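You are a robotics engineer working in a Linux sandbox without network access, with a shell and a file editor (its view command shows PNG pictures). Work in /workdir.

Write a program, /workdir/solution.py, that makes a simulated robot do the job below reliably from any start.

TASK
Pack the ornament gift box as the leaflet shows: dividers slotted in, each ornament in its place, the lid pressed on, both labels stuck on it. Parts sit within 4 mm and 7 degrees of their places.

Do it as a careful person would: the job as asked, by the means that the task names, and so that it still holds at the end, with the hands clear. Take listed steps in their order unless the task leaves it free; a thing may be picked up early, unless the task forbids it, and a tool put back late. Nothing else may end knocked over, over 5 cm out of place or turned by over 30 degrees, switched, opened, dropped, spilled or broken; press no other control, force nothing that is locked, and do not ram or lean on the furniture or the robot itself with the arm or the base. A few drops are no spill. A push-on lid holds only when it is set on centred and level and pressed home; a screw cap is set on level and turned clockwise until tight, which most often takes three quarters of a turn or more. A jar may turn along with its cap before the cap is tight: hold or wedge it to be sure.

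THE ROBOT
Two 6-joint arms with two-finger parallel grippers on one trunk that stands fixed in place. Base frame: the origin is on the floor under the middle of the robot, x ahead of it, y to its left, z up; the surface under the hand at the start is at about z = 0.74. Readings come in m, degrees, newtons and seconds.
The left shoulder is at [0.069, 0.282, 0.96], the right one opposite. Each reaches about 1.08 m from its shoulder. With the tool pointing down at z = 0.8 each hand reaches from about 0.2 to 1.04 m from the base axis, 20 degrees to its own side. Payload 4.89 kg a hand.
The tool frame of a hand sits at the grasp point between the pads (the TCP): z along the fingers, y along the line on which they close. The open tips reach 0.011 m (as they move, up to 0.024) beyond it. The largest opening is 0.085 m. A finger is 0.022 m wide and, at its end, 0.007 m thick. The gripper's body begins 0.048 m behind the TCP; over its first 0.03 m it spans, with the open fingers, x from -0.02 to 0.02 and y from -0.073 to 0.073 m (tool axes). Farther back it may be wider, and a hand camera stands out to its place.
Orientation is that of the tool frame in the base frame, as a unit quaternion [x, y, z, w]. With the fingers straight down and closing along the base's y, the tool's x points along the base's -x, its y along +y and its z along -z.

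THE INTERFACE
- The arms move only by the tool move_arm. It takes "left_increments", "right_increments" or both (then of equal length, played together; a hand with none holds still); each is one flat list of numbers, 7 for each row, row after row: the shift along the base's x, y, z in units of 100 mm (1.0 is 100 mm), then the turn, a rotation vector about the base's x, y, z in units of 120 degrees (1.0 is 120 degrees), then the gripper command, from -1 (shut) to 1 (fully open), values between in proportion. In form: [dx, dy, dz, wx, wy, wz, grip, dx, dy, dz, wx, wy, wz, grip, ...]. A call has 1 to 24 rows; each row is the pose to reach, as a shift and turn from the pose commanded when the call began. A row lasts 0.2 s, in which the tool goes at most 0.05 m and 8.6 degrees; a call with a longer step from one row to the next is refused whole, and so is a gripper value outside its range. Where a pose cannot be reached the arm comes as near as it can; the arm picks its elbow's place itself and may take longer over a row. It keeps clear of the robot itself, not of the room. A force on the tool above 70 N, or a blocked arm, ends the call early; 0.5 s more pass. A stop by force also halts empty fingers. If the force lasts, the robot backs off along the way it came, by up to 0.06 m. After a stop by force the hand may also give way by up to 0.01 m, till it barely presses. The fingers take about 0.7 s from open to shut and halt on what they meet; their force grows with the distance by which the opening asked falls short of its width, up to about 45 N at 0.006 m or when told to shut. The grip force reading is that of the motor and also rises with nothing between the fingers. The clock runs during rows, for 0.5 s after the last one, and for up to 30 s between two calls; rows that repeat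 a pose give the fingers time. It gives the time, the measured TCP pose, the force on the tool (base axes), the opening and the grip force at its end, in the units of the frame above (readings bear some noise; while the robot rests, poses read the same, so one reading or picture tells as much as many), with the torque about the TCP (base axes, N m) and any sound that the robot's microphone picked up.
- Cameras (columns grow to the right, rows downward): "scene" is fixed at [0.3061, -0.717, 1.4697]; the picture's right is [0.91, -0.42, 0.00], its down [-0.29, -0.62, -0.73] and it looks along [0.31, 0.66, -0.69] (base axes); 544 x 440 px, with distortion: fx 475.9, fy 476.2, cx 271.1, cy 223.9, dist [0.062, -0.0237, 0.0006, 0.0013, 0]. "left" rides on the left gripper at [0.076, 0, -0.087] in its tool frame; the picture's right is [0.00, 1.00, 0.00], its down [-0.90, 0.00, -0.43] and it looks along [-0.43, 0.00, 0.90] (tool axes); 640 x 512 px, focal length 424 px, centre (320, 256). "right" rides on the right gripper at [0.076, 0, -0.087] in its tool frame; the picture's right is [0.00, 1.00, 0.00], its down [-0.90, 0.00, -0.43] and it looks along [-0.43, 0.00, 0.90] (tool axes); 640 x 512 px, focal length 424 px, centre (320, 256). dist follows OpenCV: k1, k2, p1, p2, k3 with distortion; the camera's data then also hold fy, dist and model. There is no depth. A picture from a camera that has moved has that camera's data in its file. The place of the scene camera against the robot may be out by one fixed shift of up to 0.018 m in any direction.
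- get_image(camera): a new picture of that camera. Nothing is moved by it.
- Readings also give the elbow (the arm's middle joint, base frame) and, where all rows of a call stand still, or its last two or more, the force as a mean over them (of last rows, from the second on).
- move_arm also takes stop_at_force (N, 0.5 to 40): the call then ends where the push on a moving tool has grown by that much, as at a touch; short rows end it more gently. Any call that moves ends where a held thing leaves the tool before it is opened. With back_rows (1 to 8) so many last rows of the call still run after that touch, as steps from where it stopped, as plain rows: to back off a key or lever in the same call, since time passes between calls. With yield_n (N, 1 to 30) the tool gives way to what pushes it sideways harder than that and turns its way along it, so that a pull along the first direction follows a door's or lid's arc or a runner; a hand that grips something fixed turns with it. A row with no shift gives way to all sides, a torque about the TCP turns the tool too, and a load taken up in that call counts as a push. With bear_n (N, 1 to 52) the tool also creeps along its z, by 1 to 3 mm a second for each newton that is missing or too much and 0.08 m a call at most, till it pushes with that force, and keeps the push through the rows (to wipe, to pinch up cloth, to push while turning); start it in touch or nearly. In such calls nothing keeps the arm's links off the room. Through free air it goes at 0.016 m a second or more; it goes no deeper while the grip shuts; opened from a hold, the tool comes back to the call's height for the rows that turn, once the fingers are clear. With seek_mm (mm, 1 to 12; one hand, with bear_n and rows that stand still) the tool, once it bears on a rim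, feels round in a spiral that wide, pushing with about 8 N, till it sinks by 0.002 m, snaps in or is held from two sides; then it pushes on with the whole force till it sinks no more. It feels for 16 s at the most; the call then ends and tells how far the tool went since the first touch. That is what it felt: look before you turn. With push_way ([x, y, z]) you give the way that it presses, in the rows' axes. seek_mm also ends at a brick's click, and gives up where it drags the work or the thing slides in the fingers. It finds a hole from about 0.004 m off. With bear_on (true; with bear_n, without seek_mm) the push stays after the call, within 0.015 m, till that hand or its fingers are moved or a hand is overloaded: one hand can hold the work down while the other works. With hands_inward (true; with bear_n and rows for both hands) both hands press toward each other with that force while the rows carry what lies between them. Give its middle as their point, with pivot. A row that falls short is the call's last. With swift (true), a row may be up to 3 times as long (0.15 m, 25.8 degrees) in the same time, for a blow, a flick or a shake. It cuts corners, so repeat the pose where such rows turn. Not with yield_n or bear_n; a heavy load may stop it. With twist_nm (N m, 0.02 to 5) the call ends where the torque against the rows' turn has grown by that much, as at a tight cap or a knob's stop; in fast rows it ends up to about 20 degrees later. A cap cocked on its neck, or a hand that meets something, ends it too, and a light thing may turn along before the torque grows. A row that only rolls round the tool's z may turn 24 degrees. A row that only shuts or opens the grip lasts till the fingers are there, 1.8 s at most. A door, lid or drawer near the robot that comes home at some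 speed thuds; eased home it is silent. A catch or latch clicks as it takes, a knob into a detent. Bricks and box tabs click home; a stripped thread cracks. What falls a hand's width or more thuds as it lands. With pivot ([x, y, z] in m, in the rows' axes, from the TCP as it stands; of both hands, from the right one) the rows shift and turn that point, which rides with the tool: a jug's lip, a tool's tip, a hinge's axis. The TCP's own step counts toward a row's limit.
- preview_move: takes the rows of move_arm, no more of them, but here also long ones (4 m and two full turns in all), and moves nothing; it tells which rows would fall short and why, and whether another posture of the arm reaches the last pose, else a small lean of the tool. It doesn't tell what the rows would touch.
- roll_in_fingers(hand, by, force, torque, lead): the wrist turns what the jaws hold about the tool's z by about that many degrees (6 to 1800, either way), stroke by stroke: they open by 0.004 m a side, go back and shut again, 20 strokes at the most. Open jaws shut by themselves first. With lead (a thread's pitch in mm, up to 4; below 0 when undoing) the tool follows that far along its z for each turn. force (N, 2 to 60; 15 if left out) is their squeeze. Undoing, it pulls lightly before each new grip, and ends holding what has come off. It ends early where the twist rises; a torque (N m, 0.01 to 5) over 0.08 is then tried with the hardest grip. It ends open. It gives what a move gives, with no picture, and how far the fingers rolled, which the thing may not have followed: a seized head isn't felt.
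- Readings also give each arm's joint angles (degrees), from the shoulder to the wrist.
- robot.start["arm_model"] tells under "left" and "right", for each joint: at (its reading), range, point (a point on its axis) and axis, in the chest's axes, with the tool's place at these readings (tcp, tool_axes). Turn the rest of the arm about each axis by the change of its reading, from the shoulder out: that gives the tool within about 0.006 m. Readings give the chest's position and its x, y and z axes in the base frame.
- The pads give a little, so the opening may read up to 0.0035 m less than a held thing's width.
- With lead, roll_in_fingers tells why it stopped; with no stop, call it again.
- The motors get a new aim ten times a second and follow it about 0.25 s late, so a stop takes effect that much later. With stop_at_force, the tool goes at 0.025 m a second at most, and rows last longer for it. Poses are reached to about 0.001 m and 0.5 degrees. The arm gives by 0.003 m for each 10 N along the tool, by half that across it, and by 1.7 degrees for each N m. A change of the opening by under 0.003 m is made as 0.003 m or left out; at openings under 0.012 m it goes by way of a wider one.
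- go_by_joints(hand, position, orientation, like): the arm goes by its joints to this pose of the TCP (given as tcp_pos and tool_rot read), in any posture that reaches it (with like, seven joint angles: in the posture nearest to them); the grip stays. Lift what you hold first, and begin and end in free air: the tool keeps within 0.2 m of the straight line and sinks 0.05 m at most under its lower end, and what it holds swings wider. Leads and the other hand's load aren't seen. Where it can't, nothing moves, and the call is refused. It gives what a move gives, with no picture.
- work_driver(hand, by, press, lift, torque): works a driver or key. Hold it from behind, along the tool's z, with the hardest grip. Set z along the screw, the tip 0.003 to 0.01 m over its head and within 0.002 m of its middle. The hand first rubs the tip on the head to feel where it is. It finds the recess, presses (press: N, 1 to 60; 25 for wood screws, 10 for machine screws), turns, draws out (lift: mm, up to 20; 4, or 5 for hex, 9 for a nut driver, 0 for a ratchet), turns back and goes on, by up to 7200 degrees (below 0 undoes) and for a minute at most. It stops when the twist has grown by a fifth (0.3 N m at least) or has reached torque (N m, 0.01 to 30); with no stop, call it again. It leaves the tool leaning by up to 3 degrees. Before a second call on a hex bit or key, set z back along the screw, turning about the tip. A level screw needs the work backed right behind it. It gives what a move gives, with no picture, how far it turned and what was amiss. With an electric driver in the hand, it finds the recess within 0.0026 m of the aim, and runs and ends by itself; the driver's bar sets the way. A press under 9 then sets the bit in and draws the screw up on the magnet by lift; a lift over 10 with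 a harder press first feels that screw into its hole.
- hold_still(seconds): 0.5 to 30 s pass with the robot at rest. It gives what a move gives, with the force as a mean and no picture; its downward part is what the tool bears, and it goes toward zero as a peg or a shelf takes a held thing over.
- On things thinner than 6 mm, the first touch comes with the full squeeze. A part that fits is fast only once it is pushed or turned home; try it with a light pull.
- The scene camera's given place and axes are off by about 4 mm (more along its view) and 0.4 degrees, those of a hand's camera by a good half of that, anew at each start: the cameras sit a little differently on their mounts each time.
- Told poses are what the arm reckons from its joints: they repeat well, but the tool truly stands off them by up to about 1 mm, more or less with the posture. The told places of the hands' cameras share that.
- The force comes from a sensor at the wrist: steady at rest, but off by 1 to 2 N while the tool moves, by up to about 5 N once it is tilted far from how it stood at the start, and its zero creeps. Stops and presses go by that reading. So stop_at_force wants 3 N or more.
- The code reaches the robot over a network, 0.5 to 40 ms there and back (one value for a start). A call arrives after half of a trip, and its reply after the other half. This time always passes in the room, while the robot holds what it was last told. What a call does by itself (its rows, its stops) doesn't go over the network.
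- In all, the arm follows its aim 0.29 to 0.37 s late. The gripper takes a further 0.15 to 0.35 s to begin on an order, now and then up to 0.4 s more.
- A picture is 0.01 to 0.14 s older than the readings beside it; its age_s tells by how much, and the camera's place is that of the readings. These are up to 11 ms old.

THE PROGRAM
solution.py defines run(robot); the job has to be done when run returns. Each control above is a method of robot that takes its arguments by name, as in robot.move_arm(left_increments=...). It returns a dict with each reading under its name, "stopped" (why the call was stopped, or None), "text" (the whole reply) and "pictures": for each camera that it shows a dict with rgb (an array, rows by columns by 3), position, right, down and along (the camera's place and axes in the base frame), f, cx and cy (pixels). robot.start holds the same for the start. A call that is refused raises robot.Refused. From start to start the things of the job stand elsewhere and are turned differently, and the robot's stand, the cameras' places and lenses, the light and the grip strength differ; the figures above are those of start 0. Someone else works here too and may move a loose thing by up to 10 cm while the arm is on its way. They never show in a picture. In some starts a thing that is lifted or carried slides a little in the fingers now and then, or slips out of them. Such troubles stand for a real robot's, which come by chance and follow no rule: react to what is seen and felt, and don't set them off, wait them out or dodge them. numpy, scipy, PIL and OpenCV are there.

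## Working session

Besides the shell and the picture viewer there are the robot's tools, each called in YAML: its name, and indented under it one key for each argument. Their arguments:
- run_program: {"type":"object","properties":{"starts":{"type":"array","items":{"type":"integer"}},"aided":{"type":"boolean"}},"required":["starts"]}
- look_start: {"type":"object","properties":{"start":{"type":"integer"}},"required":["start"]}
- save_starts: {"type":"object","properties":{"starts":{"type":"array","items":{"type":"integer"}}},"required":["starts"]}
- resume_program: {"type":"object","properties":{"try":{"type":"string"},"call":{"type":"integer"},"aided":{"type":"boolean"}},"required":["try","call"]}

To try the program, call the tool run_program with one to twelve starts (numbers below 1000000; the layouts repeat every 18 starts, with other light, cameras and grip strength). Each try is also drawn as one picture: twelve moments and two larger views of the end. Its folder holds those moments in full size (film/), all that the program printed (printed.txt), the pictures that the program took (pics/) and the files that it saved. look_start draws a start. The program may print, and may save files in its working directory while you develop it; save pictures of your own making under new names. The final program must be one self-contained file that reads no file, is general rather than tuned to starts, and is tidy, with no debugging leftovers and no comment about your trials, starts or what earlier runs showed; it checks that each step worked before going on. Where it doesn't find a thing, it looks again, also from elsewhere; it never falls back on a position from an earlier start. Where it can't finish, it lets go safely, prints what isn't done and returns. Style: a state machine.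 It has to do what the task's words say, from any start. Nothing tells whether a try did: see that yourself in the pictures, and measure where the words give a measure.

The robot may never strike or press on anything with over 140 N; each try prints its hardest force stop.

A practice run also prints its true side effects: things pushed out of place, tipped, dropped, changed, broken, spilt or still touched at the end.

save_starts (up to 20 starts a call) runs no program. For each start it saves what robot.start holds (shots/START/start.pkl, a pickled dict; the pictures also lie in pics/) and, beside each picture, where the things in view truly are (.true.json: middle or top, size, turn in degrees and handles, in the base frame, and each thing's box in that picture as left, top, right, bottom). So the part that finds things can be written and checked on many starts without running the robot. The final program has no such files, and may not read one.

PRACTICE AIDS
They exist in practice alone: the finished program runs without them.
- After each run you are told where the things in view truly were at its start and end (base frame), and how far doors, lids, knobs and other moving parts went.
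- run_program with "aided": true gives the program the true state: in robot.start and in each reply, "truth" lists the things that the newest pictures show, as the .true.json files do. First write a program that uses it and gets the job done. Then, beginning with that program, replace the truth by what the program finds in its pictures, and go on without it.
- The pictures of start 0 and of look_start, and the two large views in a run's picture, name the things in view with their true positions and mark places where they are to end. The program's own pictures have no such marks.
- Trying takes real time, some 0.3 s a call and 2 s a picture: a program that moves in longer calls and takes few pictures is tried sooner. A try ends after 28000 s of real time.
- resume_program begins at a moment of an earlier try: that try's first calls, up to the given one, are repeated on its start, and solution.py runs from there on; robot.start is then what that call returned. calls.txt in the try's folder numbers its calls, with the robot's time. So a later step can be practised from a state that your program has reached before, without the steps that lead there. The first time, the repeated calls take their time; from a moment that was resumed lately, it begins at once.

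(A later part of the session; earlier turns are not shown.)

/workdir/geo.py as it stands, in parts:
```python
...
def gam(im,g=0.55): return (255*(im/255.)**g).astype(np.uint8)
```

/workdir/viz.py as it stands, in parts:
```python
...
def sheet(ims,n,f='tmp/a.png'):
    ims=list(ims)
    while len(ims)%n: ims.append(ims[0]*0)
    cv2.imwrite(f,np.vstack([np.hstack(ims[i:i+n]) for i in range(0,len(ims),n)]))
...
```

View /workdir/runs/120_start229/film.png

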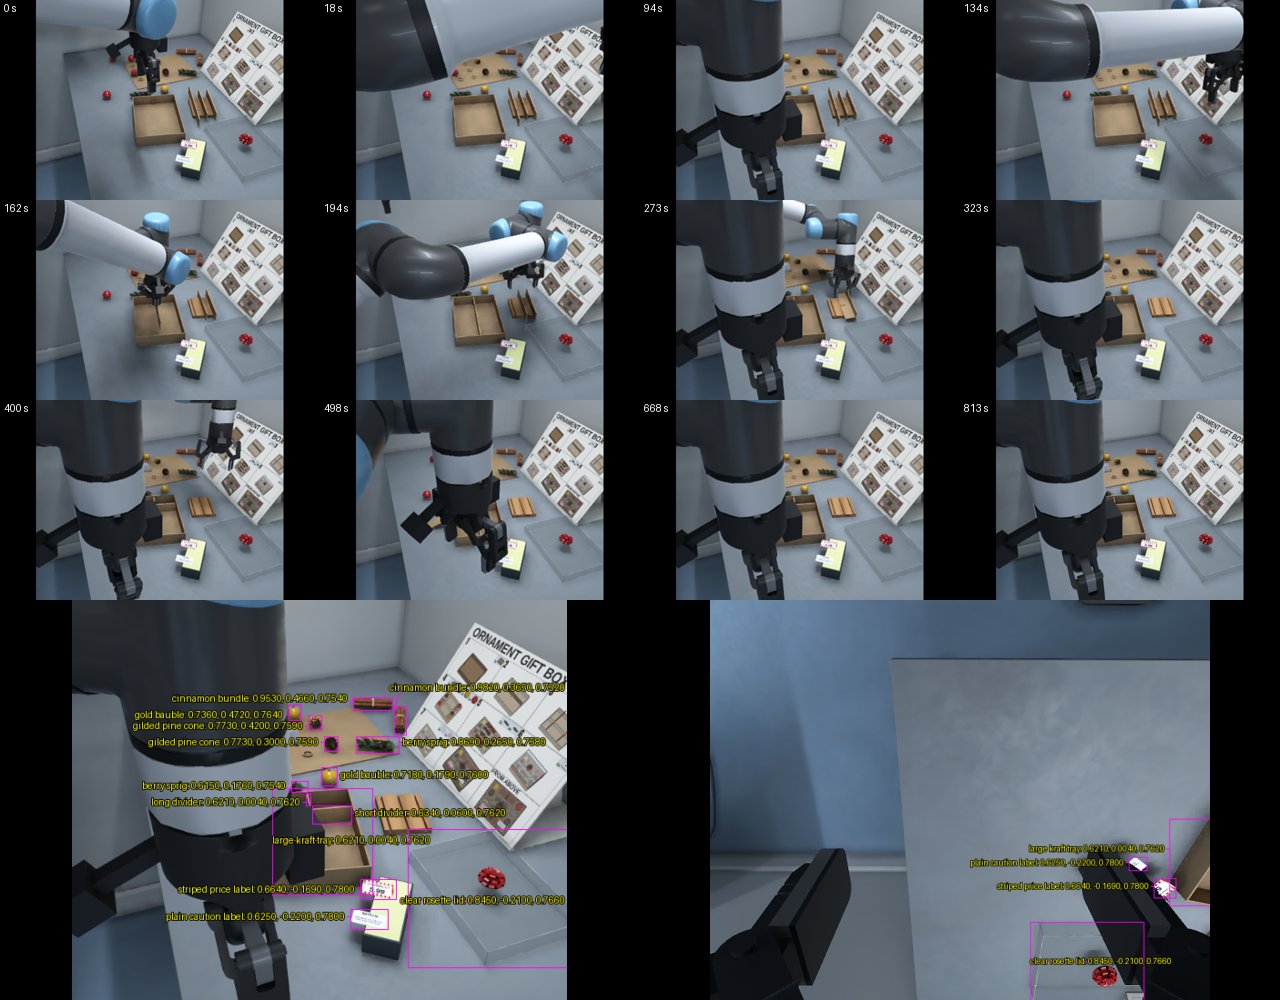

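```bash
cd /workdir && cat > t_p.py <<'EOF'
from viz import *
import sys
ims=[]
run=sys.argv[1]
for n in sys.argv[2].split(','):
    f=glob.glob(f'runs/{run}/pics/{int(n):03d}_*.png')[0]
    im=np.clip(cv2.resize(gam(cv2.imread(f).astype(np.float32),.7),None,fx=.6,fy=.6,interpolation=cv2.INTER_AREA),0,255).astype(np.uint8); cv2.putText(im,f.split('/')[-1][:-4],(5,20),0,.6,(0,255,255),2); ims.append(im)
sheet(ims,4)
EOF
python3 t_p.py 120_start229 89,99,101,104,106,111,137,139,141,144,147,155,166,175,181,184; cat src/52_divider.py
```

```text
class Divider(Step):
    """Takes a divider from the rack, or from where it has fallen, and slots it into the tray."""

    def __init__(self, bench, name, slot, x, crossing=None, twin=None):
        super().__init__(bench, name)
        self.crossing = crossing            # the step of the divider that this one is slotted over
        self.twin = twin                    # a later step with a divider just like this one
        self.slot, self.half = slot, slot[0]
        self.place_in_tray = (x, 0.0, DIVIDER_HEIGHT, 90.0 if x else 0.0)
        self.outline = Outline(divider_edges(self.half), 0.004)
        self.spine = corners(span(self.half, self.half / 4), (0,), (-DIVIDER_HEIGHT / 2,))
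        self.frame = None
        self.left_at = None     # where it was when the fingers last had it
        self.next_move = None   # of the other hand, if this one cannot slot it in as it holds it
        self.may_have_turned = False        # in the fingers, by meeting something

    # ---- finding it

    def measure(self, view, near, reach):
        """Its frame as it stands in the rack."""
        _, frame = home_in([view], self.outline, near, reach, 3.0)
        share, frame = fit_outline([view], self.outline, frame)
        return frame if share > 0.45 else None

    def pick_out(self, views, last):
        """Its score and frame, wherever it lies."""
        bench = self.bench
        slots = [(bench.rack, (0, y, -0.029), (0.053, 0.002, 0.001)) for _, y in RACK]
        blanked, with_rack = ([past(view, boxes) for view in views]
                              for boxes in (bench.boxes() + slots, bench.boxes(but=bench.rack)))
        return find_card(blanked, lines_in_space(blanked) + lines_in_space(with_rack), self.half, last)

    def find(self):
        bench = self.bench
        if self.slot not in bench.racked:
            return self.find_fallen()
        expected = Frame(bench.rack.place((0.0, self.slot[1], 0.0)), bench.rack.yaw)
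        view = bench.look_at(expected.pos, 0.26, slant=15)
        bench.note(view)
        self.frame = self.measure(view, expected, 0.012)
        if self.frame is None and self.visits[State.SEARCH]:
            self.frame = expected
            self.leave_rack(expected.pos)
            return State.FIND
        if self.frame is None:
            return State.SEARCH
        bench.rack = Frame(self.frame.place((0.0, -self.slot[1], 0.0)), self.frame.yaw)
        return State.PICK

    def leave_rack(self, point):
        self.bench.racked, self.left_at = [slot for slot in self.bench.racked if slot is not self.slot], point

    def find_fallen(self):
        bench = self.bench
        places = [self.frame]
        if length(flat(self.left_at - self.frame.pos)) > 0.08:
            places.append(Frame(self.left_at, 0.0))
        for last in places:
            views = bench.look_round(at_height(last.pos, TABLE + 0.02), 20 * self.visits[State.FIND])
            if not bench.track_tray(*views, reach=0.02):
                bench.measure_tray(bench.arm)
            if bench.racked:
                share, rack = home_in(views, rack_outline(bench.racked), bench.rack, 0.012, 6.0)
                bench.rack = rack if share > 0.2 else bench.rack
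            for view in views:
                bench.note(view)
            score, frame = self.pick_out(views, last)
            if score > 0.52:
                break
        else:
            return State.SEARCH
        self.frame = frame
        off_place = bench.in_tray(self.place_in_tray).local(frame.place(corners((-self.half, self.half), (0,), (0,))))
        return State.CHECK if np.abs(off_place[:, 1:]).max() < 0.003 else State.PICK

    def search(self):
        bench = self.bench
        super().search()
        score, frame = find_rack(bench.views, bench.racked, bench.tray)
        if score > 0.13:
            bench.rack = frame
        if self.slot not in bench.racked:
            self.frame = self.pick_out(bench.views, self.frame)[1]
        return State.FIND

    # ---- choosing a grip

    @staticmethod
    def holding(offset, twist, lean, width=0.0):
        return Hold(tips_at((offset, 0.0, -0.018 + abs(lean) * 0.00012), twist, (lean, 0.0, 0.0), width))

    def insertions(self, arm):
        """The ways in which an arm can slot it in, the best first: cost, hold, turn and the pose over the tray."""
        goal, room, ways = self.bench.in_tray(self.place_in_tray), self.bench.room(arm), []
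        offsets = (0.022, -0.022, 0.045, -0.045) if self.place_in_tray[0] else (0.0, 0.03, -0.03)
        for lean, offset, twist, turned in itertools.product((0, 15, -15, 30, -30, 42, -42, 52, -52), offsets,
                                                             (0, 180), (0, 180)):
            hold = self.holding(offset, twist, lean)
            put = hold.pose(arm, goal.moved((0, 0, turned)))
            if (abs(offset - 0.05 * np.tan(np.radians(lean))) < self.half + 0.01
                    and self.bench.is_free(arm, [put, put.raised(0.06)], 0.0, room)):
                cost = 100 * abs(lean) + 3000 * abs(offset) + abs(put.yaw - arm.outward(put.pos))
                ways.append((cost, hold, turned, put.raised(0.06)))
        return sorted(ways, key=lambda way: way[0])

    def plan_direct(self):
        """A pinch of its faces; if it lies aslant, closing the fingers may set it straighter."""
        bench, moves = self.bench, []
        for rank, arm in enumerate(bench.nearer_first(self.frame.pos)):
            blocks = np.vstack([bench.room(arm), bench.clutter(but=self.slot)])
            righting = [-np.sign(self.frame.roll) * skew for skew in (0, 12, 24) if skew <= abs(self.frame.roll)]
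            for (cost, hold, turned, over), skew in itertools.product(self.insertions(arm), righting):
                pick, opening = hold.pose(arm, rolled(self.frame, skew)), 0.018 + 0.0006 * abs(skew)
                if (length(pick.lean) < 58 and self.grasp_gap(arm, pick, opening, 0.0, blocks) >= 0
                        and bench.is_free(arm, [pick.backed(0.06)], 0.0, blocks)):
                    cost += 700 * rank + abs(pick.yaw - arm.outward(pick.pos)) + 150 * abs(skew)
                    moves.append((cost, len(moves), Move(arm, pick, opening, hold, turn=turned), over))
        for _, _, move, over in sorted(moves):
            if self.can_go(move.arm, move.pick.backed(0.05), over):
                return move
        return None

    def plan_handover(self):
        """Any grip, on its faces or across its width, and the move with which the other hand takes over."""
        bench = self.bench
        arms = [(arm, np.vstack([bench.room(arm), bench.clutter()]), self.insertions(arm.partner)[:24])
                for arm in bench.nearer_first(self.frame.pos)]
        offsets = sorted(span(self.half - 0.015, 0.015), key=lambda offset: abs(abs(offset) - 0.04))
        for skew, lean, offset, side, twist, (arm, blocks, ways) in itertools.product(
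                (0, 12, -12), (0, 20, -20), offsets, (90, -90, 180, 0), (0, 180), arms):
            width = DIVIDER_HEIGHT if side % 180 else 0.0
            hold, opening = self.holding(offset, twist, lean, width), 0.045 if width else 0.024
            pick = hold.pose(arm, rolled(self.frame, side + skew))
            if (length(pick.lean) < 50 and self.grasp_gap(arm, pick.backed(0.003), opening, width, blocks) >= 0
                    and self.can_go(arm, pick.backed(0.05))):
                for meeting, taking in self.meetings(arm, hold, side, offset, ways):
                    if self.can_go(arm, pick.backed(0.05), hold.pose(arm, rolled(meeting, side))):
                        return Move(arm, pick, opening, hold, rolled(meeting, side)), taking
        return None, None

    def meetings(self, arm, hold, side, offset, ways):
        """Frames in the air at which the other hand can pinch it, each with that hand's move."""
        bench, other = self.bench, arm.partner
        blocks = np.vstack([bench.room(arm), bench.clutter()])
        for x, yaw, roll in itertools.product((0.52, 0.62), (0, 180, 30, 210, -30, 150), (-side / 2, side / 2)):
            meeting = Frame(np.array([x, 0.0, CRUISE + abs(side) * 0.0003]), yaw, roll=roll)
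            giving = hold.pose(arm, rolled(meeting, side))
            if (length(giving.lean) > 20 + abs(side) / 2
                    or not bench.is_free(arm, [giving, giving.backed(0.06)], 0.05, blocks)):
                continue
            room = np.vstack([bench.room(other, giving), bench.clutter()])
            with_card = np.vstack([room] + [block(meeting, point, (0, 0, 0), 0.022) for point in self.spine])
            for _, pinch, turned, _ in ways:
                pick = pinch.pose(other, meeting)
                apart = abs(pinch.tool.pos[0] + 0.024 * pinch.tool.axes[0, 2] - offset)
                if (apart > 0.04 and self.grasp_gap(other, pick, 0.03, 0.0, room) > 0.01
                        and bench.route(other, pick.backed(0.05), with_card, other.park)):
                    yield meeting, Move(other, pick, 0.03, pinch, turn=turned)

    # ---- moving it

    def pick(self):
        bench, direct = self.bench, self.plan_direct()
        self.move, self.next_move = (direct, None) if direct else self.plan_handover()
        if self.move is None:
            return State.MAKE_ROOM
        move, view = self.move, self.hover()
        if self.slot in bench.racked:
            frame = self.measure(view, self.frame, 0.004)
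            if frame is None:
                return State.FIND
            move.pick = move.hold.pose(move.arm, frame)
        elif card_outline(self.half, 0.004).shows([view], self.frame, 0.002) < 0.3:
            return State.FIND
        self.come_down()
        if move.opening > DIVIDER_HEIGHT:
            frame = move.hold.frame(move.pick)
            move.arm.touch(move.pick.backed(-0.008), 4, step=0.002)
            move.pick = move.arm.pose.backed(0.0004)
            move.arm.go(move.pick)
            move.hold = Hold.of(frame, move.pick)
        self.close()
        self.leave_rack(move.pick.pos)
        self.lift()
        return State.HAND_OVER if self.next_move else State.PLACE

    def make_room(self):
        """Takes its twin first if that stands in the way. Else it draws the tray away from it, or pushes it from
        behind, or draws it along from above."""
        bench, frame, twin = self.bench, self.frame, self.twin
        if twin and twin.slot in bench.racked and length(flat(frame.pos - bench.rack.pos)) < 0.08 \
                and not bench.is_over_tray(frame.pos):
            self.slot, twin.slot, twin.frame, twin.left_at = twin.slot, self.slot, frame, self.left_at
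            return State.FIND
        body = frame.place(corners(span(self.half, 0.006), (0,), np.linspace(-DIVIDER_HEIGHT, 0, 9)))
        spine, middle = frame.place(self.spine[1:-1]), body.mean(0)
        shifts = [] if self.slot in bench.racked else self.roomy_shifts(body, spine, bench.clutter(), 0.13)
        pushes, drags = [], []
        for shift in shifts[:60:3]:
            way = shift / length(shift)
            lane = body[np.abs((body - middle) @ np.cross(UP, way)) < 0.012]
            behind = at_height(middle + (((lane - middle) @ way).min() - 0.016) * way, body[:, 2].min())
            pushes.append((behind, bearing(way) + 90, shift + 0.007 * way, shift))
            for side, point in itertools.product((0.0, 0.006, -0.006), sorted(
                    spine, key=lambda point: length(point - middle - 0.3 * self.half * way))):
                point = point + side * heading(frame.yaw + 90)
                top = body[np.linalg.norm((body - point)[:, :2], axis=1) < 0.009, 2].max()
                drags.append((at_height(point, top + 0.0015), frame.yaw, shift, shift))
        in_tray = bench.is_over_tray(middle)
        if not in_tray and any(bench.is_over_tray(point, 0.03) for point in body) and self.draw_tray_from(middle):
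            return State.FIND
        for point, yaw, stroke, shift in pushes + drags:
            if self.drag(point, yaw, stroke, in_tray):
                self.frame = replace(frame, pos=frame.pos + shift)
                return State.FIND
        raise Trouble("no arm can take it")

    def close(self):
        squeeze, widths = (0.0342, (0.035, 0.039)) if self.move.opening > DIVIDER_HEIGHT else (0.0, (0.0005, 0.006))
        self.take(squeeze, widths, self.spine, 0.022)
        self.may_have_turned = False

    def hand_over(self):
        bench, giving, taking = self.bench, self.move, self.next_move
        self.may_have_turned = True
        bench.travel(giving.arm, giving.hold.pose(giving.arm, giving.aside))
        if not giving.arm.holds:
            raise Trouble("it has slipped out of the fingers")
        bench.travel(taking.arm, taking.pick.backed(0.05), giving.arm.pose, opening=taking.opening)
        self.move = taking
        try:
            self.come_down()
            self.close()
        except Trouble:
            self.move, bench.arm = giving, giving.arm
            taking.arm.retreat(taking.pick.backed(0.06))
            raise
        self.next_move = None
        giving.arm.grip(giving.opening + 0.01)
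        giving.arm.go(giving.arm.pose.backed(0.06), step=0.012)
        return State.PLACE

    def set_aside(self):
        """Stands it on the table, to be measured and taken anew. Drawn out, it may have lifted the one it crosses."""
        self.let_go()
        self.left_at = self.move.arm.pose.pos
        self.frame = Frame(self.left_at, 0.0)
        if self.crossing is None or self.crossing.stands():
            return State.FIND
        self.bench.slotted.remove((self.crossing.half, self.crossing.place_in_tray))
        self.crossing.over = False
        return State.WAIT

    def place(self):
        bench, move, arm = self.bench, self.move, self.move.arm

        def pose(along, bottom, tilt=0.0, across=0.0):
            goal = bench.in_tray(self.place_in_tray).moved((0, 0, move.turn))
            top = at_height(goal.place((along, across, 0)), bottom + DIVIDER_HEIGHT)
            return move.hold.pose(arm, Frame(top, goal.yaw, tilt))

        self.show_tray(pose(0.0, RIM + 0.03))
        self.may_have_turned = True
        tilt = np.degrees(0.006 / self.half)
        arm.go(pose(-0.005, RIM + 0.014, tilt), step=0.02)
        free = arm.force[2]
        for entry in (pose(-0.005, RIM + 0.002, tilt), pose(0.0022, RIM + 0.002, tilt),
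                      pose(0.0022, RIM - 0.004), pose(0.0012, RIM - 0.008)):
            if arm.touch(entry, 6) or arm.force[2] > free + 1.5:
                raise Trouble("it caught on the way in")
        for across in MM * np.array([0, 1, -1, 2, -2]):
            if across:
                arm.go(pose(0.0012, 0.0, across=across).at_height(arm.pose.pos[2] + 0.004), step=0.002)
            arm.touch(pose(0.0012, FLOOR - 0.003, across=across), 12)
            short = arm.actual.pos[2] - pose(0.0, FLOOR).pos[2]
            if short < 0.004:
                break
        if short > 0.011:
            raise Trouble("it did not go all the way down")
        arm.grip(0.012)
        arm.go(arm.pose.backed(0.04), step=0.015, rest=0)
        return State.CHECK

    def stands(self):
        """Whether its top edge is felt where it belongs."""
        bench = self.bench
        bench.measure_tray(bench.arm)
        self.frame, self.left_at, arm = bench.in_tray(self.place_in_tray), bench.tray.pos, bench.arm
        yaw = arm.outward(self.frame.pos) + wrap(self.frame.yaw - arm.outward(self.frame.pos), 180)
        points = self.frame.place(corners((-0.035, 0.035), (0,), (0,)))
        return all(-0.004 < self.feel_top(arm, point, yaw, 6) < 0.003 for point in points)

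    def check(self):
        if not self.stands():
            return State.FIND
        self.bench.slotted.append((self.half, self.place_in_tray))
        return State.DONE

    def recover(self):
        arm = self.move.arm if self.move and self.move.arm.load is not None else self.bench.arm
        if arm.load is not None:
            self.frame = self.move.hold.frame(arm.actual)
            self.left_at = self.frame.pos
        carried = arm.load is not None and arm.holds
        if arm.pose.pos[2] < CRUISE - 0.03:
            arm.retreat(arm.pose.raised(0.05) if carried else arm.pose.backed(0.05))
        self.bench.arm = arm
        if not carried:
            arm.load = None
            return State.FIND
        if self.may_have_turned:
            return State.SET_ASIDE
        return State.HAND_OVER if self.next_move else State.PLACE
```

View /workdir/tmp/a.png

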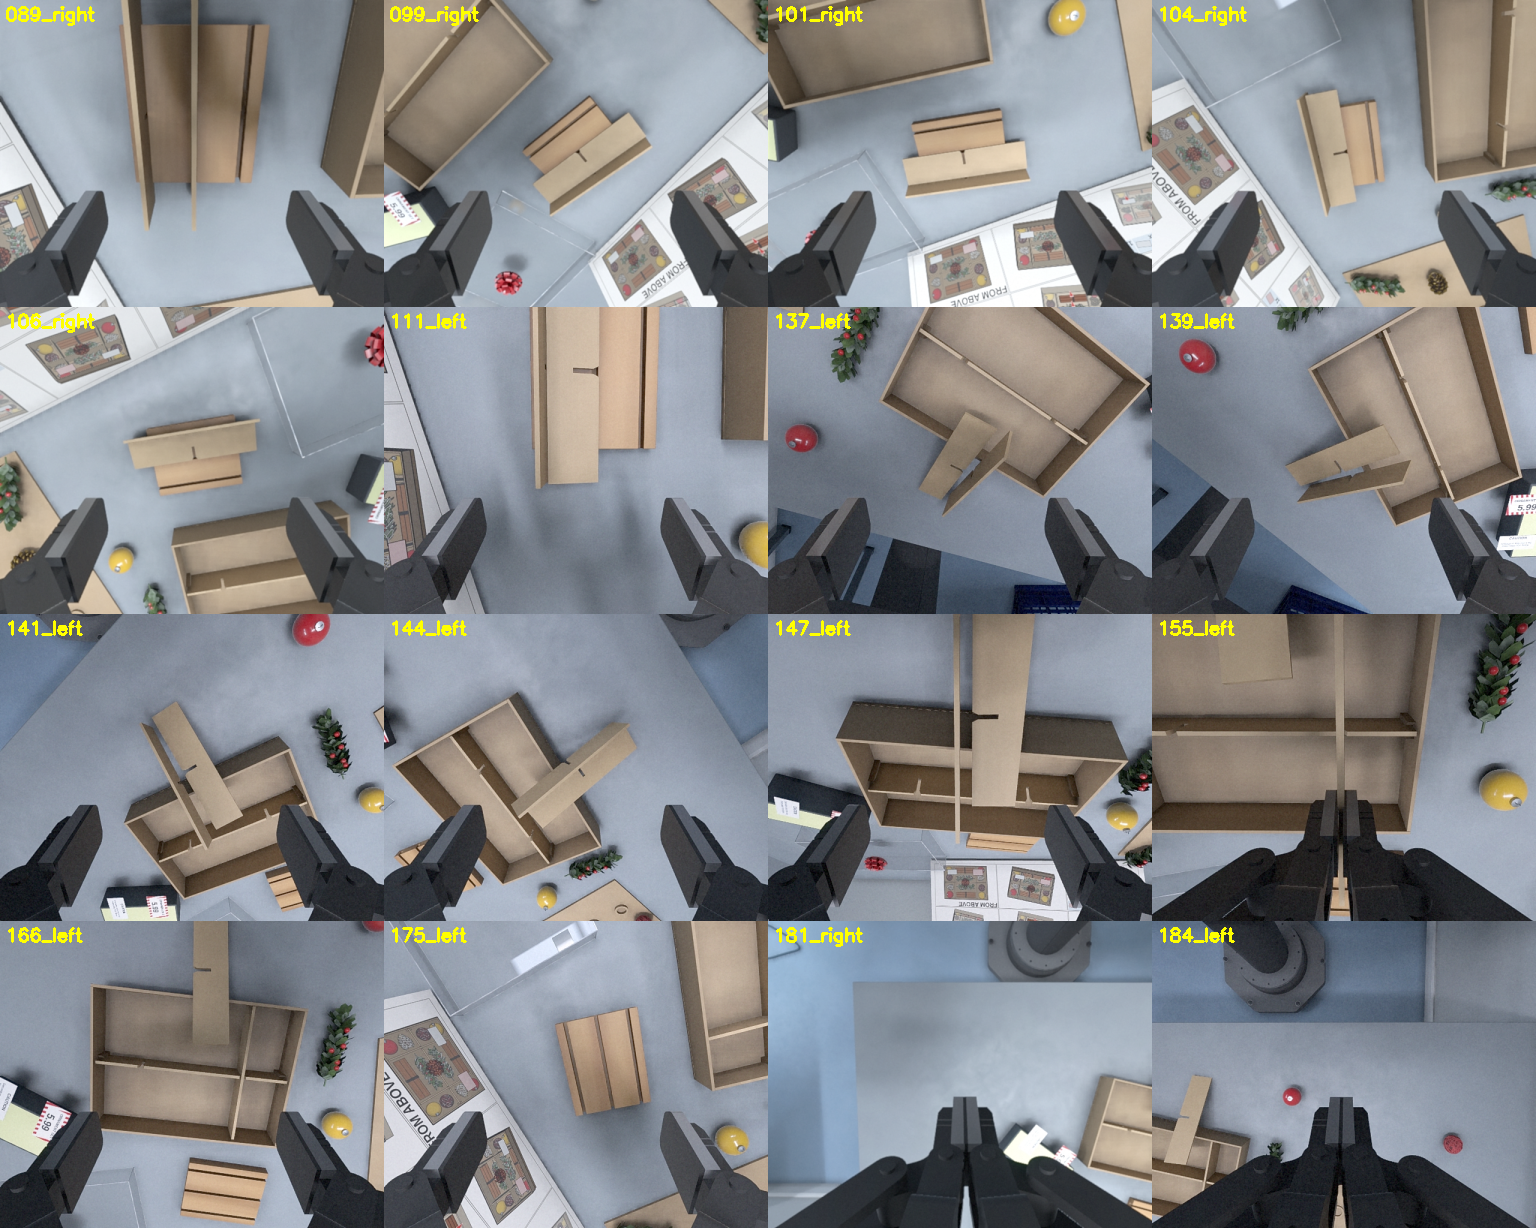

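```bash
cd /workdir && cat src/28_fallen.py src/40_bench.py
```

```text
# ------------------------------------------------------------------ seeing a divider that lies anyhow

def rolled(frame, angle):
    """A divider's frame, turned about its middle line."""
    turned, middle = replace(frame, roll=wrap(frame.roll + angle)), -DIVIDER_HEIGHT / 2 * UP
    return replace(turned, pos=turned.pos + frame.place(middle) - turned.place(middle))


def box_edges(half, middle):
    """The edges of each face of a box that are longer than card is thick."""
    edges = []
    for normal, run, side, border in itertools.product(np.eye(3), np.eye(3), (1, -1), (1, -1)):
        if normal @ run == 0 and run @ half > 0.005:
            mid = middle + (side * normal + border * np.cross(normal, run)) * half
            edges.append(Edge(mid - run * half, mid + run * half, LIGHTER, side * normal))
    return edges


def card_outline(half, spacing):
    """A divider, from the middle of its top edge; its short ends count as much as its long sides."""
    edges = box_edges(np.array([half, 0.0015, DIVIDER_HEIGHT / 2]), -DIVIDER_HEIGHT / 2 * UP)
    return Creases(edges + [e for e in edges if e.start[0] == e.end[0]] * 2, spacing)


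def slot_outline(half):
    """The long divider has two slots in its top edge, a short one has one in its bottom edge."""
    slots = [(x, -0.011) for x in (-0.0573, 0.0573)] if half > 0.1 else [(0.0, -0.025)]
    return Creases([Edge((x + dx, y, z - 0.006), (x + dx, y, z + 0.006), LIGHTER, (0, y, 0))
                    for x, z in slots for dx in (-0.002, 0.002) for y in (-0.0015, 0.0015)], 0.002)


def past(view, boxes):
    """A view in which the edges of these boxes are blanked out, and what lies behind the boxes counts as hidden."""
    rays = view.rays(np.indices(view.clear.shape)[::-1].transpose(1, 2, 0))
    mask, nearest = np.ones(view.clear.shape, np.uint8), np.ones(view.clear.shape)
    for frame, middle, half in boxes:
        ends = frame.place([[edge.start, edge.end] for edge in box_edges(np.array(half), middle)])
        cv2.polylines(mask, np.rint(view.project(ends)).astype(np.int32), False, 0, 5)
        faces = [(middle - frame.local(view.pos) + side * np.array(half)) / (rays @ frame.axes) for side in (1, -1)]
        entering, leaving = np.minimum(*faces).max(-1), np.maximum(*faces).min(-1)
        nearest = np.where(entering < leaving, np.minimum(nearest, entering), nearest)
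    blanked = copy(view)
    blanked.clear, blanked.hidden_below = view.clear & (mask > 0), view.pos[2] + nearest * rays[..., 2] - 0.004
    return blanked


def card_lines(view):
    """The longer straight edges of kraft card in a view, as the rays to both their ends."""
    detector = cv2.createLineSegmentDetector(quant=1.0)
    ends = np.vstack([detector.detect(view.rgb[..., channel].astype(np.uint8))[0] for channel in (0, 2)])
    ends = ends.reshape(-1, 2, 2)
    pixels = np.linspace(ends[:, 0], ends[:, 1], 20, axis=1)
    near_kraft = cv2.dilate(view.colours["kraft"].astype(np.uint8), disc(7)) > 0
    share = view.lookup(near_kraft & view.clear, pixels).mean(1)
    return view.rays(ends[(share > 0.5) & (np.linalg.norm(ends[:, 1] - ends[:, 0], axis=1) > 40)])


def lines_in_space(views, count=14):
    """The ends of the plainest low edges that two of the views agree on."""
    lines, found = [card_lines(view) for view in views], []
    for (view, rays), (other, other_rays) in itertools.permutations(zip(views, lines), 2):
        normals = np.cross(other_rays[:, 0], other_rays[:, 1])
        reach = (normals @ (other.pos - view.pos))[:, None, None] / np.einsum("mk,nek->mne", normals, rays)
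        found.append((view.pos + reach[..., None] * rays).reshape(-1, 2, 3))
    found = np.vstack(found)
    run = found[:, 1] - found[:, 0]
    size = np.linalg.norm(run, axis=1)
    is_low = (np.abs(found[..., 2] - TABLE - 0.045) < 0.05).all(1)
    found = found[is_low & (size < 0.23) & (np.abs(run[:, 2]) < 0.7 * size)]
    if not len(found):
        return []
    score = 0.0
    for view in views:
        pixels = view.project(np.linspace(found[:, 0], found[:, 1], 24, axis=1))
        along = pixels[:, -1:] - pixels[:, :1]
        across = 1.5 * along[..., ::-1] * [1, -1] / np.linalg.norm(along, axis=-1, keepdims=True)
        contrast = Creases.contrast(lambda k: view.sample(view.smooth, pixels + k * across), 1, None)
        score = score + (contrast / (contrast + 0.15) * view.lookup(view.clear, pixels)).mean(1)
    best, flatter = [], np.array([1.0, 1.0, 0.22])      # heights are the least sure, so they tell lines apart least
    for ends in flatter * found[np.argsort(-score * np.linalg.norm(found[:, 1] - found[:, 0], axis=1) ** 0.3)[:600]]:
        if all(np.linalg.norm(np.cross(ends - a, b - a), axis=1).max() > 0.004 * length(b - a) for a, b in best):
            best.append(ends)
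    return [ends / flatter for ends in best[:count]]


def find_card(views, lines, half, last):
    """A divider that has an edge on one of the lines, most likely near its last frame: its score and its frame."""
    rough, fine, tries = card_outline(half, 0.018), card_outline(half, 0.004), []

    def handicap(frame):
        return np.interp(length(flat(frame.pos - last.pos)), (0.09, 0.18), (0.0, 0.16))

    for start, end in lines:
        size = length(end - start)
        line = Frame((start + end) / 2, bearing(end - start), np.degrees(np.arcsin((start[2] - end[2]) / size)))
        spots = corners(span(max(half - size / 2, 0) + 0.004, 0.002), (-0.0015, 0.0015), (0.0,))
        scored = []
        for frame in (replace(line, roll=roll) for roll in range(-180, 180, 4)):
            if frame.place((0, 0, -DIVIDER_HEIGHT))[2] > TABLE - 0.004:
                score = rough.score(views, frame.place(spots), frame.axes, 0.0015)
                frame = replace(frame, pos=frame.place(spots[score.argmax()]))
                scored.append((score.max() - handicap(frame), frame))
        tries += sorted(scored, key=lambda t: -t[0])[:3]
    best, face = (0.0, last), corners(span(half - 0.006, 0.01), (0,), (-0.006, -0.018, -0.03))
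    for frame in [last] + [frame for _, frame in sorted(tries, key=lambda t: -t[0])[:14]]:
        frame = fit_outline(views, fine, fit_outline(views, fine, frame, 6)[1], 6)[1]
        kraft = share_on(views, [view.colours["kraft"] for view in views], frame.place(face))
        score = fine.shows(views, frame, 0.0) * kraft - handicap(frame)
        best = max(best, (score, frame), key=lambda t: t[0])
    score, frame = best
    return score, max(frame, rolled(frame, 180), key=lambda f: 0.12 * f.axes[2, 2] + slot_outline(half).score(
        views, f.place(corners(span(0.001, 0.001), (0.0,), (0.0,))), f.axes, 0.0).max())


# ------------------------------------------------------------------ the workplace

CRUISE = 0.88
OPEN = 0.085
WORLD = Frame(np.zeros(3), 0.0)


def block(frame, middle, half, rounding=0.0, rise=0.0):
    """An obstacle: a box with rounded edges, its +x end raised by `rise` degrees."""
    return np.r_[frame.place(middle), (spin(frame.yaw) @ turn([0.0, -rise, 0.0])).ravel(), half, rounding]


def clearance(blocks, spheres):
    """The least gap between some blocks and some spheres."""
    if spheres is None:
        return -np.inf
    local = (spheres[:, :3] - blocks[:, None, :3]) @ blocks[:, 3:12].reshape(-1, 3, 3)
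    beyond = np.abs(local) - blocks[:, None, 12:15]
    distance = np.linalg.norm(np.maximum(beyond, 0), axis=-1) + np.minimum(beyond.max(-1), 0)
    return float((distance - blocks[:, 15:] - spheres[:, 3]).min())


class Bench:
    """The two arms and all that is known of the table."""
    SURVEY = [("right", 0.55, -0.36), ("left", 0.48, 0.3), ("left", 0.86, 0.3),
              ("right", 0.88, -0.36), ("right", 0.82, -0.03), ("right", 0.48, -0.03)]
    # Heights at which to cross the table, each with how far the hand is drawn in on the way up.
    WAYS_UP = [(CRUISE, 0), (CRUISE, 0.03), (CRUISE, 0.07), (0.95, 0), (0.95, 0.1), (1.03, 0.18)]

    def __init__(self, robot):
        self.arms = {name: Arm(robot, name) for name in ("left", "right")}
        self.arm = self.arms["right"]       # the one at work
        self.arm.partner, self.arms["left"].partner = self.arms["left"], self.arm
        self.tray = self.rack = self.leaflet = self.dispenser = self.lid = self.left_wall = None
        self.racked = list(RACK)
        self.slotted = []                   # half length and place of the dividers in the tray
        self.things = []                    # ornaments that are not packed
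        self.packed = []                    # places in the tray that are filled
        self.views = []                     # of the last survey
        self.surveys = 0
        self.label_turn = None              # which way round the labels go on

    # ---- obstacles

    def leaflet_block(self):
        return block(self.leaflet, LEAFLET_RISE / 2 + (0.05, 0, -0.031), (0.157, 0.212, 0.06), rise=58.3)

    def room(self, arm, other_at=None):
        """The tall obstacles for an arm; the other arm is parked unless its pose is given."""
        other = arm.partner
        spheres = other.spheres(other_at or other.park, 0.0)
        return np.array([block(WORLD, (0.0, 0, 0.4), (0.15, 0.6, 0.41)), self.leaflet_block(),
                         block(WORLD, (0.6, self.left_wall + 0.5, 1), (1, 0.5, 1)),
                         block(self.leaflet, (0.7, 0, 0), (0.5, 1, 1))]
                        + [block(WORLD, s[:3], (0, 0, 0), s[3]) for s in spheres if s[3] > 0.01])

    def boxes(self, but=None):
        """Frame, middle and half sizes of the rack, the tray's floor and walls, and the dividers that stand in them."""
        rack = [(self.rack, (0, 0, -0.035), (0.053, 0.044, 0.007))]
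        rack += [(self.rack, (0, slot[1], -0.018), (slot[0], 0.0015, 0.018)) for slot in self.racked if slot is not but]
        tray = [(self.tray, (0, 0, -0.042), (0.112, 0.082, 0.001))]
        tray += [(self.tray, (x, 0, -0.022), (0.0015, 0.082, 0.022)) for x in (-0.1105, 0.1105)]
        tray += [(self.tray, (0, y, -0.022), (0.112, 0.0015, 0.022)) for y in (-0.0805, 0.0805)]
        tray += [(self.in_tray(place), (0, 0, -0.018), (half, 0.0015, 0.018)) for half, place in self.slotted]
        return rack * (but is not self.rack) + tray * (but is not self.tray)

    def clutter(self, but=None, level=TABLE):
        """The table, taken to be at that level, and the low things on it."""
        blocks = [block(WORLD, (0.6, 0, level - 0.101), (1, 1, 0.1)),
                  block(self.dispenser, (-0.012, 0, -0.02), (0.04, 0.06, 0.02))]
        blocks += [block(*box) for box in self.boxes(but)]
        if self.lid and self.lid is not but:
            blocks += [block(self.lid, (0, 0, -0.015), (0.114, 0.084, 0.015)),
                       block(self.lid, (0, 0, 0), (0, 0, 0), 0.024)]
        for thing in self.things + [Thing(kind, self.in_tray(place)) for kind, place in self.packed]:
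            half_length, radius = SHAPES[thing.kind].half[:2]
            core = 0.0 if thing.kind in BALLS else max(half_length - 0.75 * radius, 0.0)
            if thing is not but:
                blocks.append(block(thing.frame, (0, 0, 0), (core, 0, 0), radius))
        return np.array(blocks)

    def is_over_tray(self, point, margin=0.0):
        return bool((np.abs(self.tray.local(point)[:2]) < np.add((0.112, 0.082), margin)).all())

    def in_tray(self, place):
        """The frame at (x, y, height over the tray's floor, yaw) of the tray."""
        return Frame(at_height(self.tray.place((place[0], place[1], 0.0)), FLOOR + place[2]), self.tray.yaw + place[3])

    # ---- moving

    def route(self, arm, goal, blocks, start=None):
        """Poses that take an arm clear over the table to a goal; None if there are none."""
        start = start or arm.pose

        def gap(pose):
            return clearance(blocks, arm.spheres(pose, arm.asked))

        def is_free(a, b):
            return all(gap(pose) >= least for pose in steps_between(a, b, 0.025, 15))

        def ways_up(pose):
            raised = [pose.at_height(max(pose.pos[2], z)).shifted(-pull * heading(arm.outward(pose.pos)))
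                      for z, pull in self.WAYS_UP]
            return (top for top in raised if is_free(pose, top))

        least = min(0.0, gap(goal), max(gap(start), -0.05)) - MM
        if least == -np.inf:
            return None
        for via in ([], [arm.park.at_height(0.98).shifted((0.1, -0.1 * arm.side, 0))]):
            for first in ways_up(start):
                for last in ways_up(goal):
                    path = [first, *via, last]
                    if all(is_free(a, b) for a, b in zip(path, path[1:])):
                        return path + [goal]
        return None

    def make_way(self, arm):
        """Parks the other arm."""
        other = arm.partner
        if length(other.pose.pos - other.park.pos) > 0.01:
            self.travel(other, other.park, arm.pose)

    def travel(self, arm, goal, other_at=None, **options):
        """Takes an arm to a pose, after parking the other one unless that stays at `other_at`."""
        if other_at is None:
            self.make_way(arm)
        self.arm = arm
        path = self.route(arm, goal, np.vstack([self.room(arm, other_at), self.clutter()]))
        if path is None:
            raise Trouble(f"the {arm.name} arm has no free way")
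        arm.go(*path, **options)

    def is_free(self, arm, poses, opening, blocks):
        return all(clearance(blocks, arm.spheres(pose, opening)) >= 0 for pose in poses)

    def nearer_first(self, point):
        return sorted(self.arms.values(), key=lambda arm: length(arm.base - point) - 0.1 * (arm is self.arm))

    # ---- looking

    def viewpoints(self, arm, point, distance, slant=0.0, yaws=None):
        """Free poses from which an arm sees a point; first those that look down at it with that slant."""
        blocks = np.vstack([self.room(arm), self.clutter()])
        yaws = arm.outward(point) + span(150, 30) if yaws is None else yaws
        choices = [(abs(25 + pitch - slant) + 0.06 * abs(yaw - arm.pose.yaw), yaw, pitch)
                   for yaw in yaws for pitch in (-22, -10, 0, 12, 25, 38)]
        for _, yaw, pitch in sorted(choices):
            pose = arm.unwound(aimed(point, yaw, distance, pitch * heading(yaw)))
            if self.is_free(arm, [pose], OPEN, blocks) and not arm.has_missed(pose):
                yield pose

    def look_at(self, point, distance=0.22, arm=None, **options):
        """A close picture of a point, taken with an empty hand."""
        for arm in [arm] if arm else self.nearer_first(point):
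            for pose in self.viewpoints(arm, point, distance, **options):
                if self.route(arm, pose, self.room(arm)):
                    self.travel(arm, pose, opening=OPEN, rest=2)
                    return arm.look()
        raise Trouble("no arm can look there")

    def look_round(self, point, turned=0.0):
        """Slanting pictures of a point from four sides, as far as the arms can go."""
        arm, views = self.nearer_first(point)[0], []
        for yaw in arm.outward(point) + wrap(turned, 90) / 2 + np.array([-135, -45, 45, 135]):
            with suppress(Trouble):
                views.append(self.look_at(point, 0.32, arm, slant=28, yaws=yaw + span(30, 15)))
        return views

    def survey(self):
        """Pictures of the whole table from high up, each time from somewhat other places."""
        shift = 0.05 * heading(140 * self.surveys) * (self.surveys > 0)
        views = {name: [] for name in self.arms}
        for arm in (self.arm, self.arm.partner):
            if self.rack:
                self.travel(arm, arm.park, arm.partner.pose)
            arm.go(arm.pose.at_height(max(arm.pose.pos[2], 1.08)), opening=0.0 if self.surveys % 2 else OPEN)
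        for (name, x, y), (next_name, *_) in zip(self.SURVEY, self.SURVEY[1:] + self.SURVEY[1:2]):
            arm, target = self.arms[name], (x, y, TABLE) + shift * (1, 0.4, 0)
            poses = [aimed(target, 0.0, 0.48, (lean, 0.0, 0.0)) for lean in range(-20, 20, 4)]
            arm.go(next(pose for pose in poses if arm.joints(pose.raised(0.01))), rest=2)
            views[name].append(arm.look())
            if name != next_name:
                arm.go(arm.park)
        for name, arm in self.arms.items():
            arm.grey = table_grey(views[name]) if arm.grey is None else arm.grey
            for view in views[name]:
                view.grey = arm.grey
        self.views = views["right"] + views["left"]
        self.surveys += 1

    def is_on_table(self, pos, view):
        """Not if what is seen there is printed on the leaflet or off the table."""
        sight = np.c_[np.linspace(view.pos, pos, 40), np.zeros(40)]
        return (clearance(self.leaflet_block()[None], sight) > 0 and pos[1] < self.left_wall
                and -0.62 < self.leaflet.local(pos)[0] < 0.2)

    def is_ornament(self, pos, view):
        """Not if what is seen there is the lid's bow or already packed."""
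        taken = [self.in_tray(place).pos for _, place in self.packed]
        taken += [view.on_level(view.project(self.lid.pos + 0.012 * UP), pos[2])] if self.lid else []
        return self.is_on_table(pos, view) and all(length(pos - p) > 0.02 for p in taken)

    def note(self, view):
        """Brings the list of ornaments up to date with a picture."""
        spotted = [thing for thing in spot_ornaments(view) if self.is_ornament(thing.frame.pos, view)]

        def same(a, b):
            reach = SHAPES[a.kind].half[0] * (0.8 if max(a.blur, b.blur) > 1 else 0.3) + 0.012
            return SHAPES[a.kind].colour == SHAPES[b.kind].colour and length(flat(a.frame.pos - b.frame.pos)) < reach

        for old in list(self.things):
            new = next((thing for thing in spotted if same(old, thing)), None)
            if new and new.blur > old.blur + 0.1:
                spotted.remove(new)
            elif new or (view.sees(old.extent()).all() and length(view.pos - old.frame.pos) < old.blur + 0.1):
                self.things.remove(old)
        self.things += spotted

    def track_tray(self, *views, reach=0.005):
        """Measures the tray anew; False unless the pictures show it about where it was."""
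        _, frame = home_in(views, TRAY_FINE, self.tray, reach, 400 * reach)
        share, frame = fit_outline(views, TRAY_FINE, frame, both_ways=True)
        if share > 0.3:
            self.tray = frame
        return share > 0.3

    def measure_tray(self, arm):
        """Measures the tray from straight above, with an empty hand."""
        if not self.track_tray(self.look_at(self.tray.pos, 0.28, arm, slant=10)):
            self.refind_tray(arm)

    def refind_tray(self, arm):
        """Looks for the tray round its last place, with whatever the hand holds."""
        views = []
        for pose in itertools.islice(self.viewpoints(arm, self.tray.pos, 0.36, slant=15), 0, 8, 4):
            self.travel(arm, pose, rest=2)
            views.append(arm.look())
        spots = self.tray.pos + corners(span(0.14, 0.01), span(0.14, 0.01), (0.0,))
        score, frame = scan(views, TRAY_ROUGH, spots, self.tray.yaw + span(85, 5), 0.01)
        share, frame = fit_outline(views, TRAY_FINE, home_in(views, TRAY_FINE, frame, 0.004, 2.0)[1])
        if score + share < 0.5:
            raise Trouble("the tray is not to be seen")
        self.tray = frame

    def free_spots(self):
        """Bare places on the table where a thing can be put down for a while."""
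        nearest = max(0.34, self.leaflet.pos[0] - 0.52)
        spots = corners(np.arange(nearest, 0.85, 0.03), np.arange(-0.4, 0.4, 0.03), (TABLE,))
        around = corners(span(0.045, 0.015), span(0.045, 0.015), (0.0,))
        blocks = np.vstack([self.clutter()[1:], self.leaflet_block()])
        bare = []
        for spot in spots:
            kraft = [v.lookup(v.colours["kraft"], v.project(spot + around)).mean()
                     for v in self.views if v.sees(spot + around).all()]
            gap = clearance(blocks, np.r_[spot + 0.015 * UP, 0.0][None])
            if kraft and min(kraft) < 0.03 and gap > 0.065:
                bare.append((length(spot - self.tray.pos) - 4 * min(gap, 0.1), tuple(spot)))
        return [np.array(spot) for _, spot in sorted(bare)]
```

```bash
cd /workdir && python3 t_p.py 120_start229 184,186,190,192,194,198,200,202,204,207,215,233,235,237,240,246
```

```text
(no output)
```

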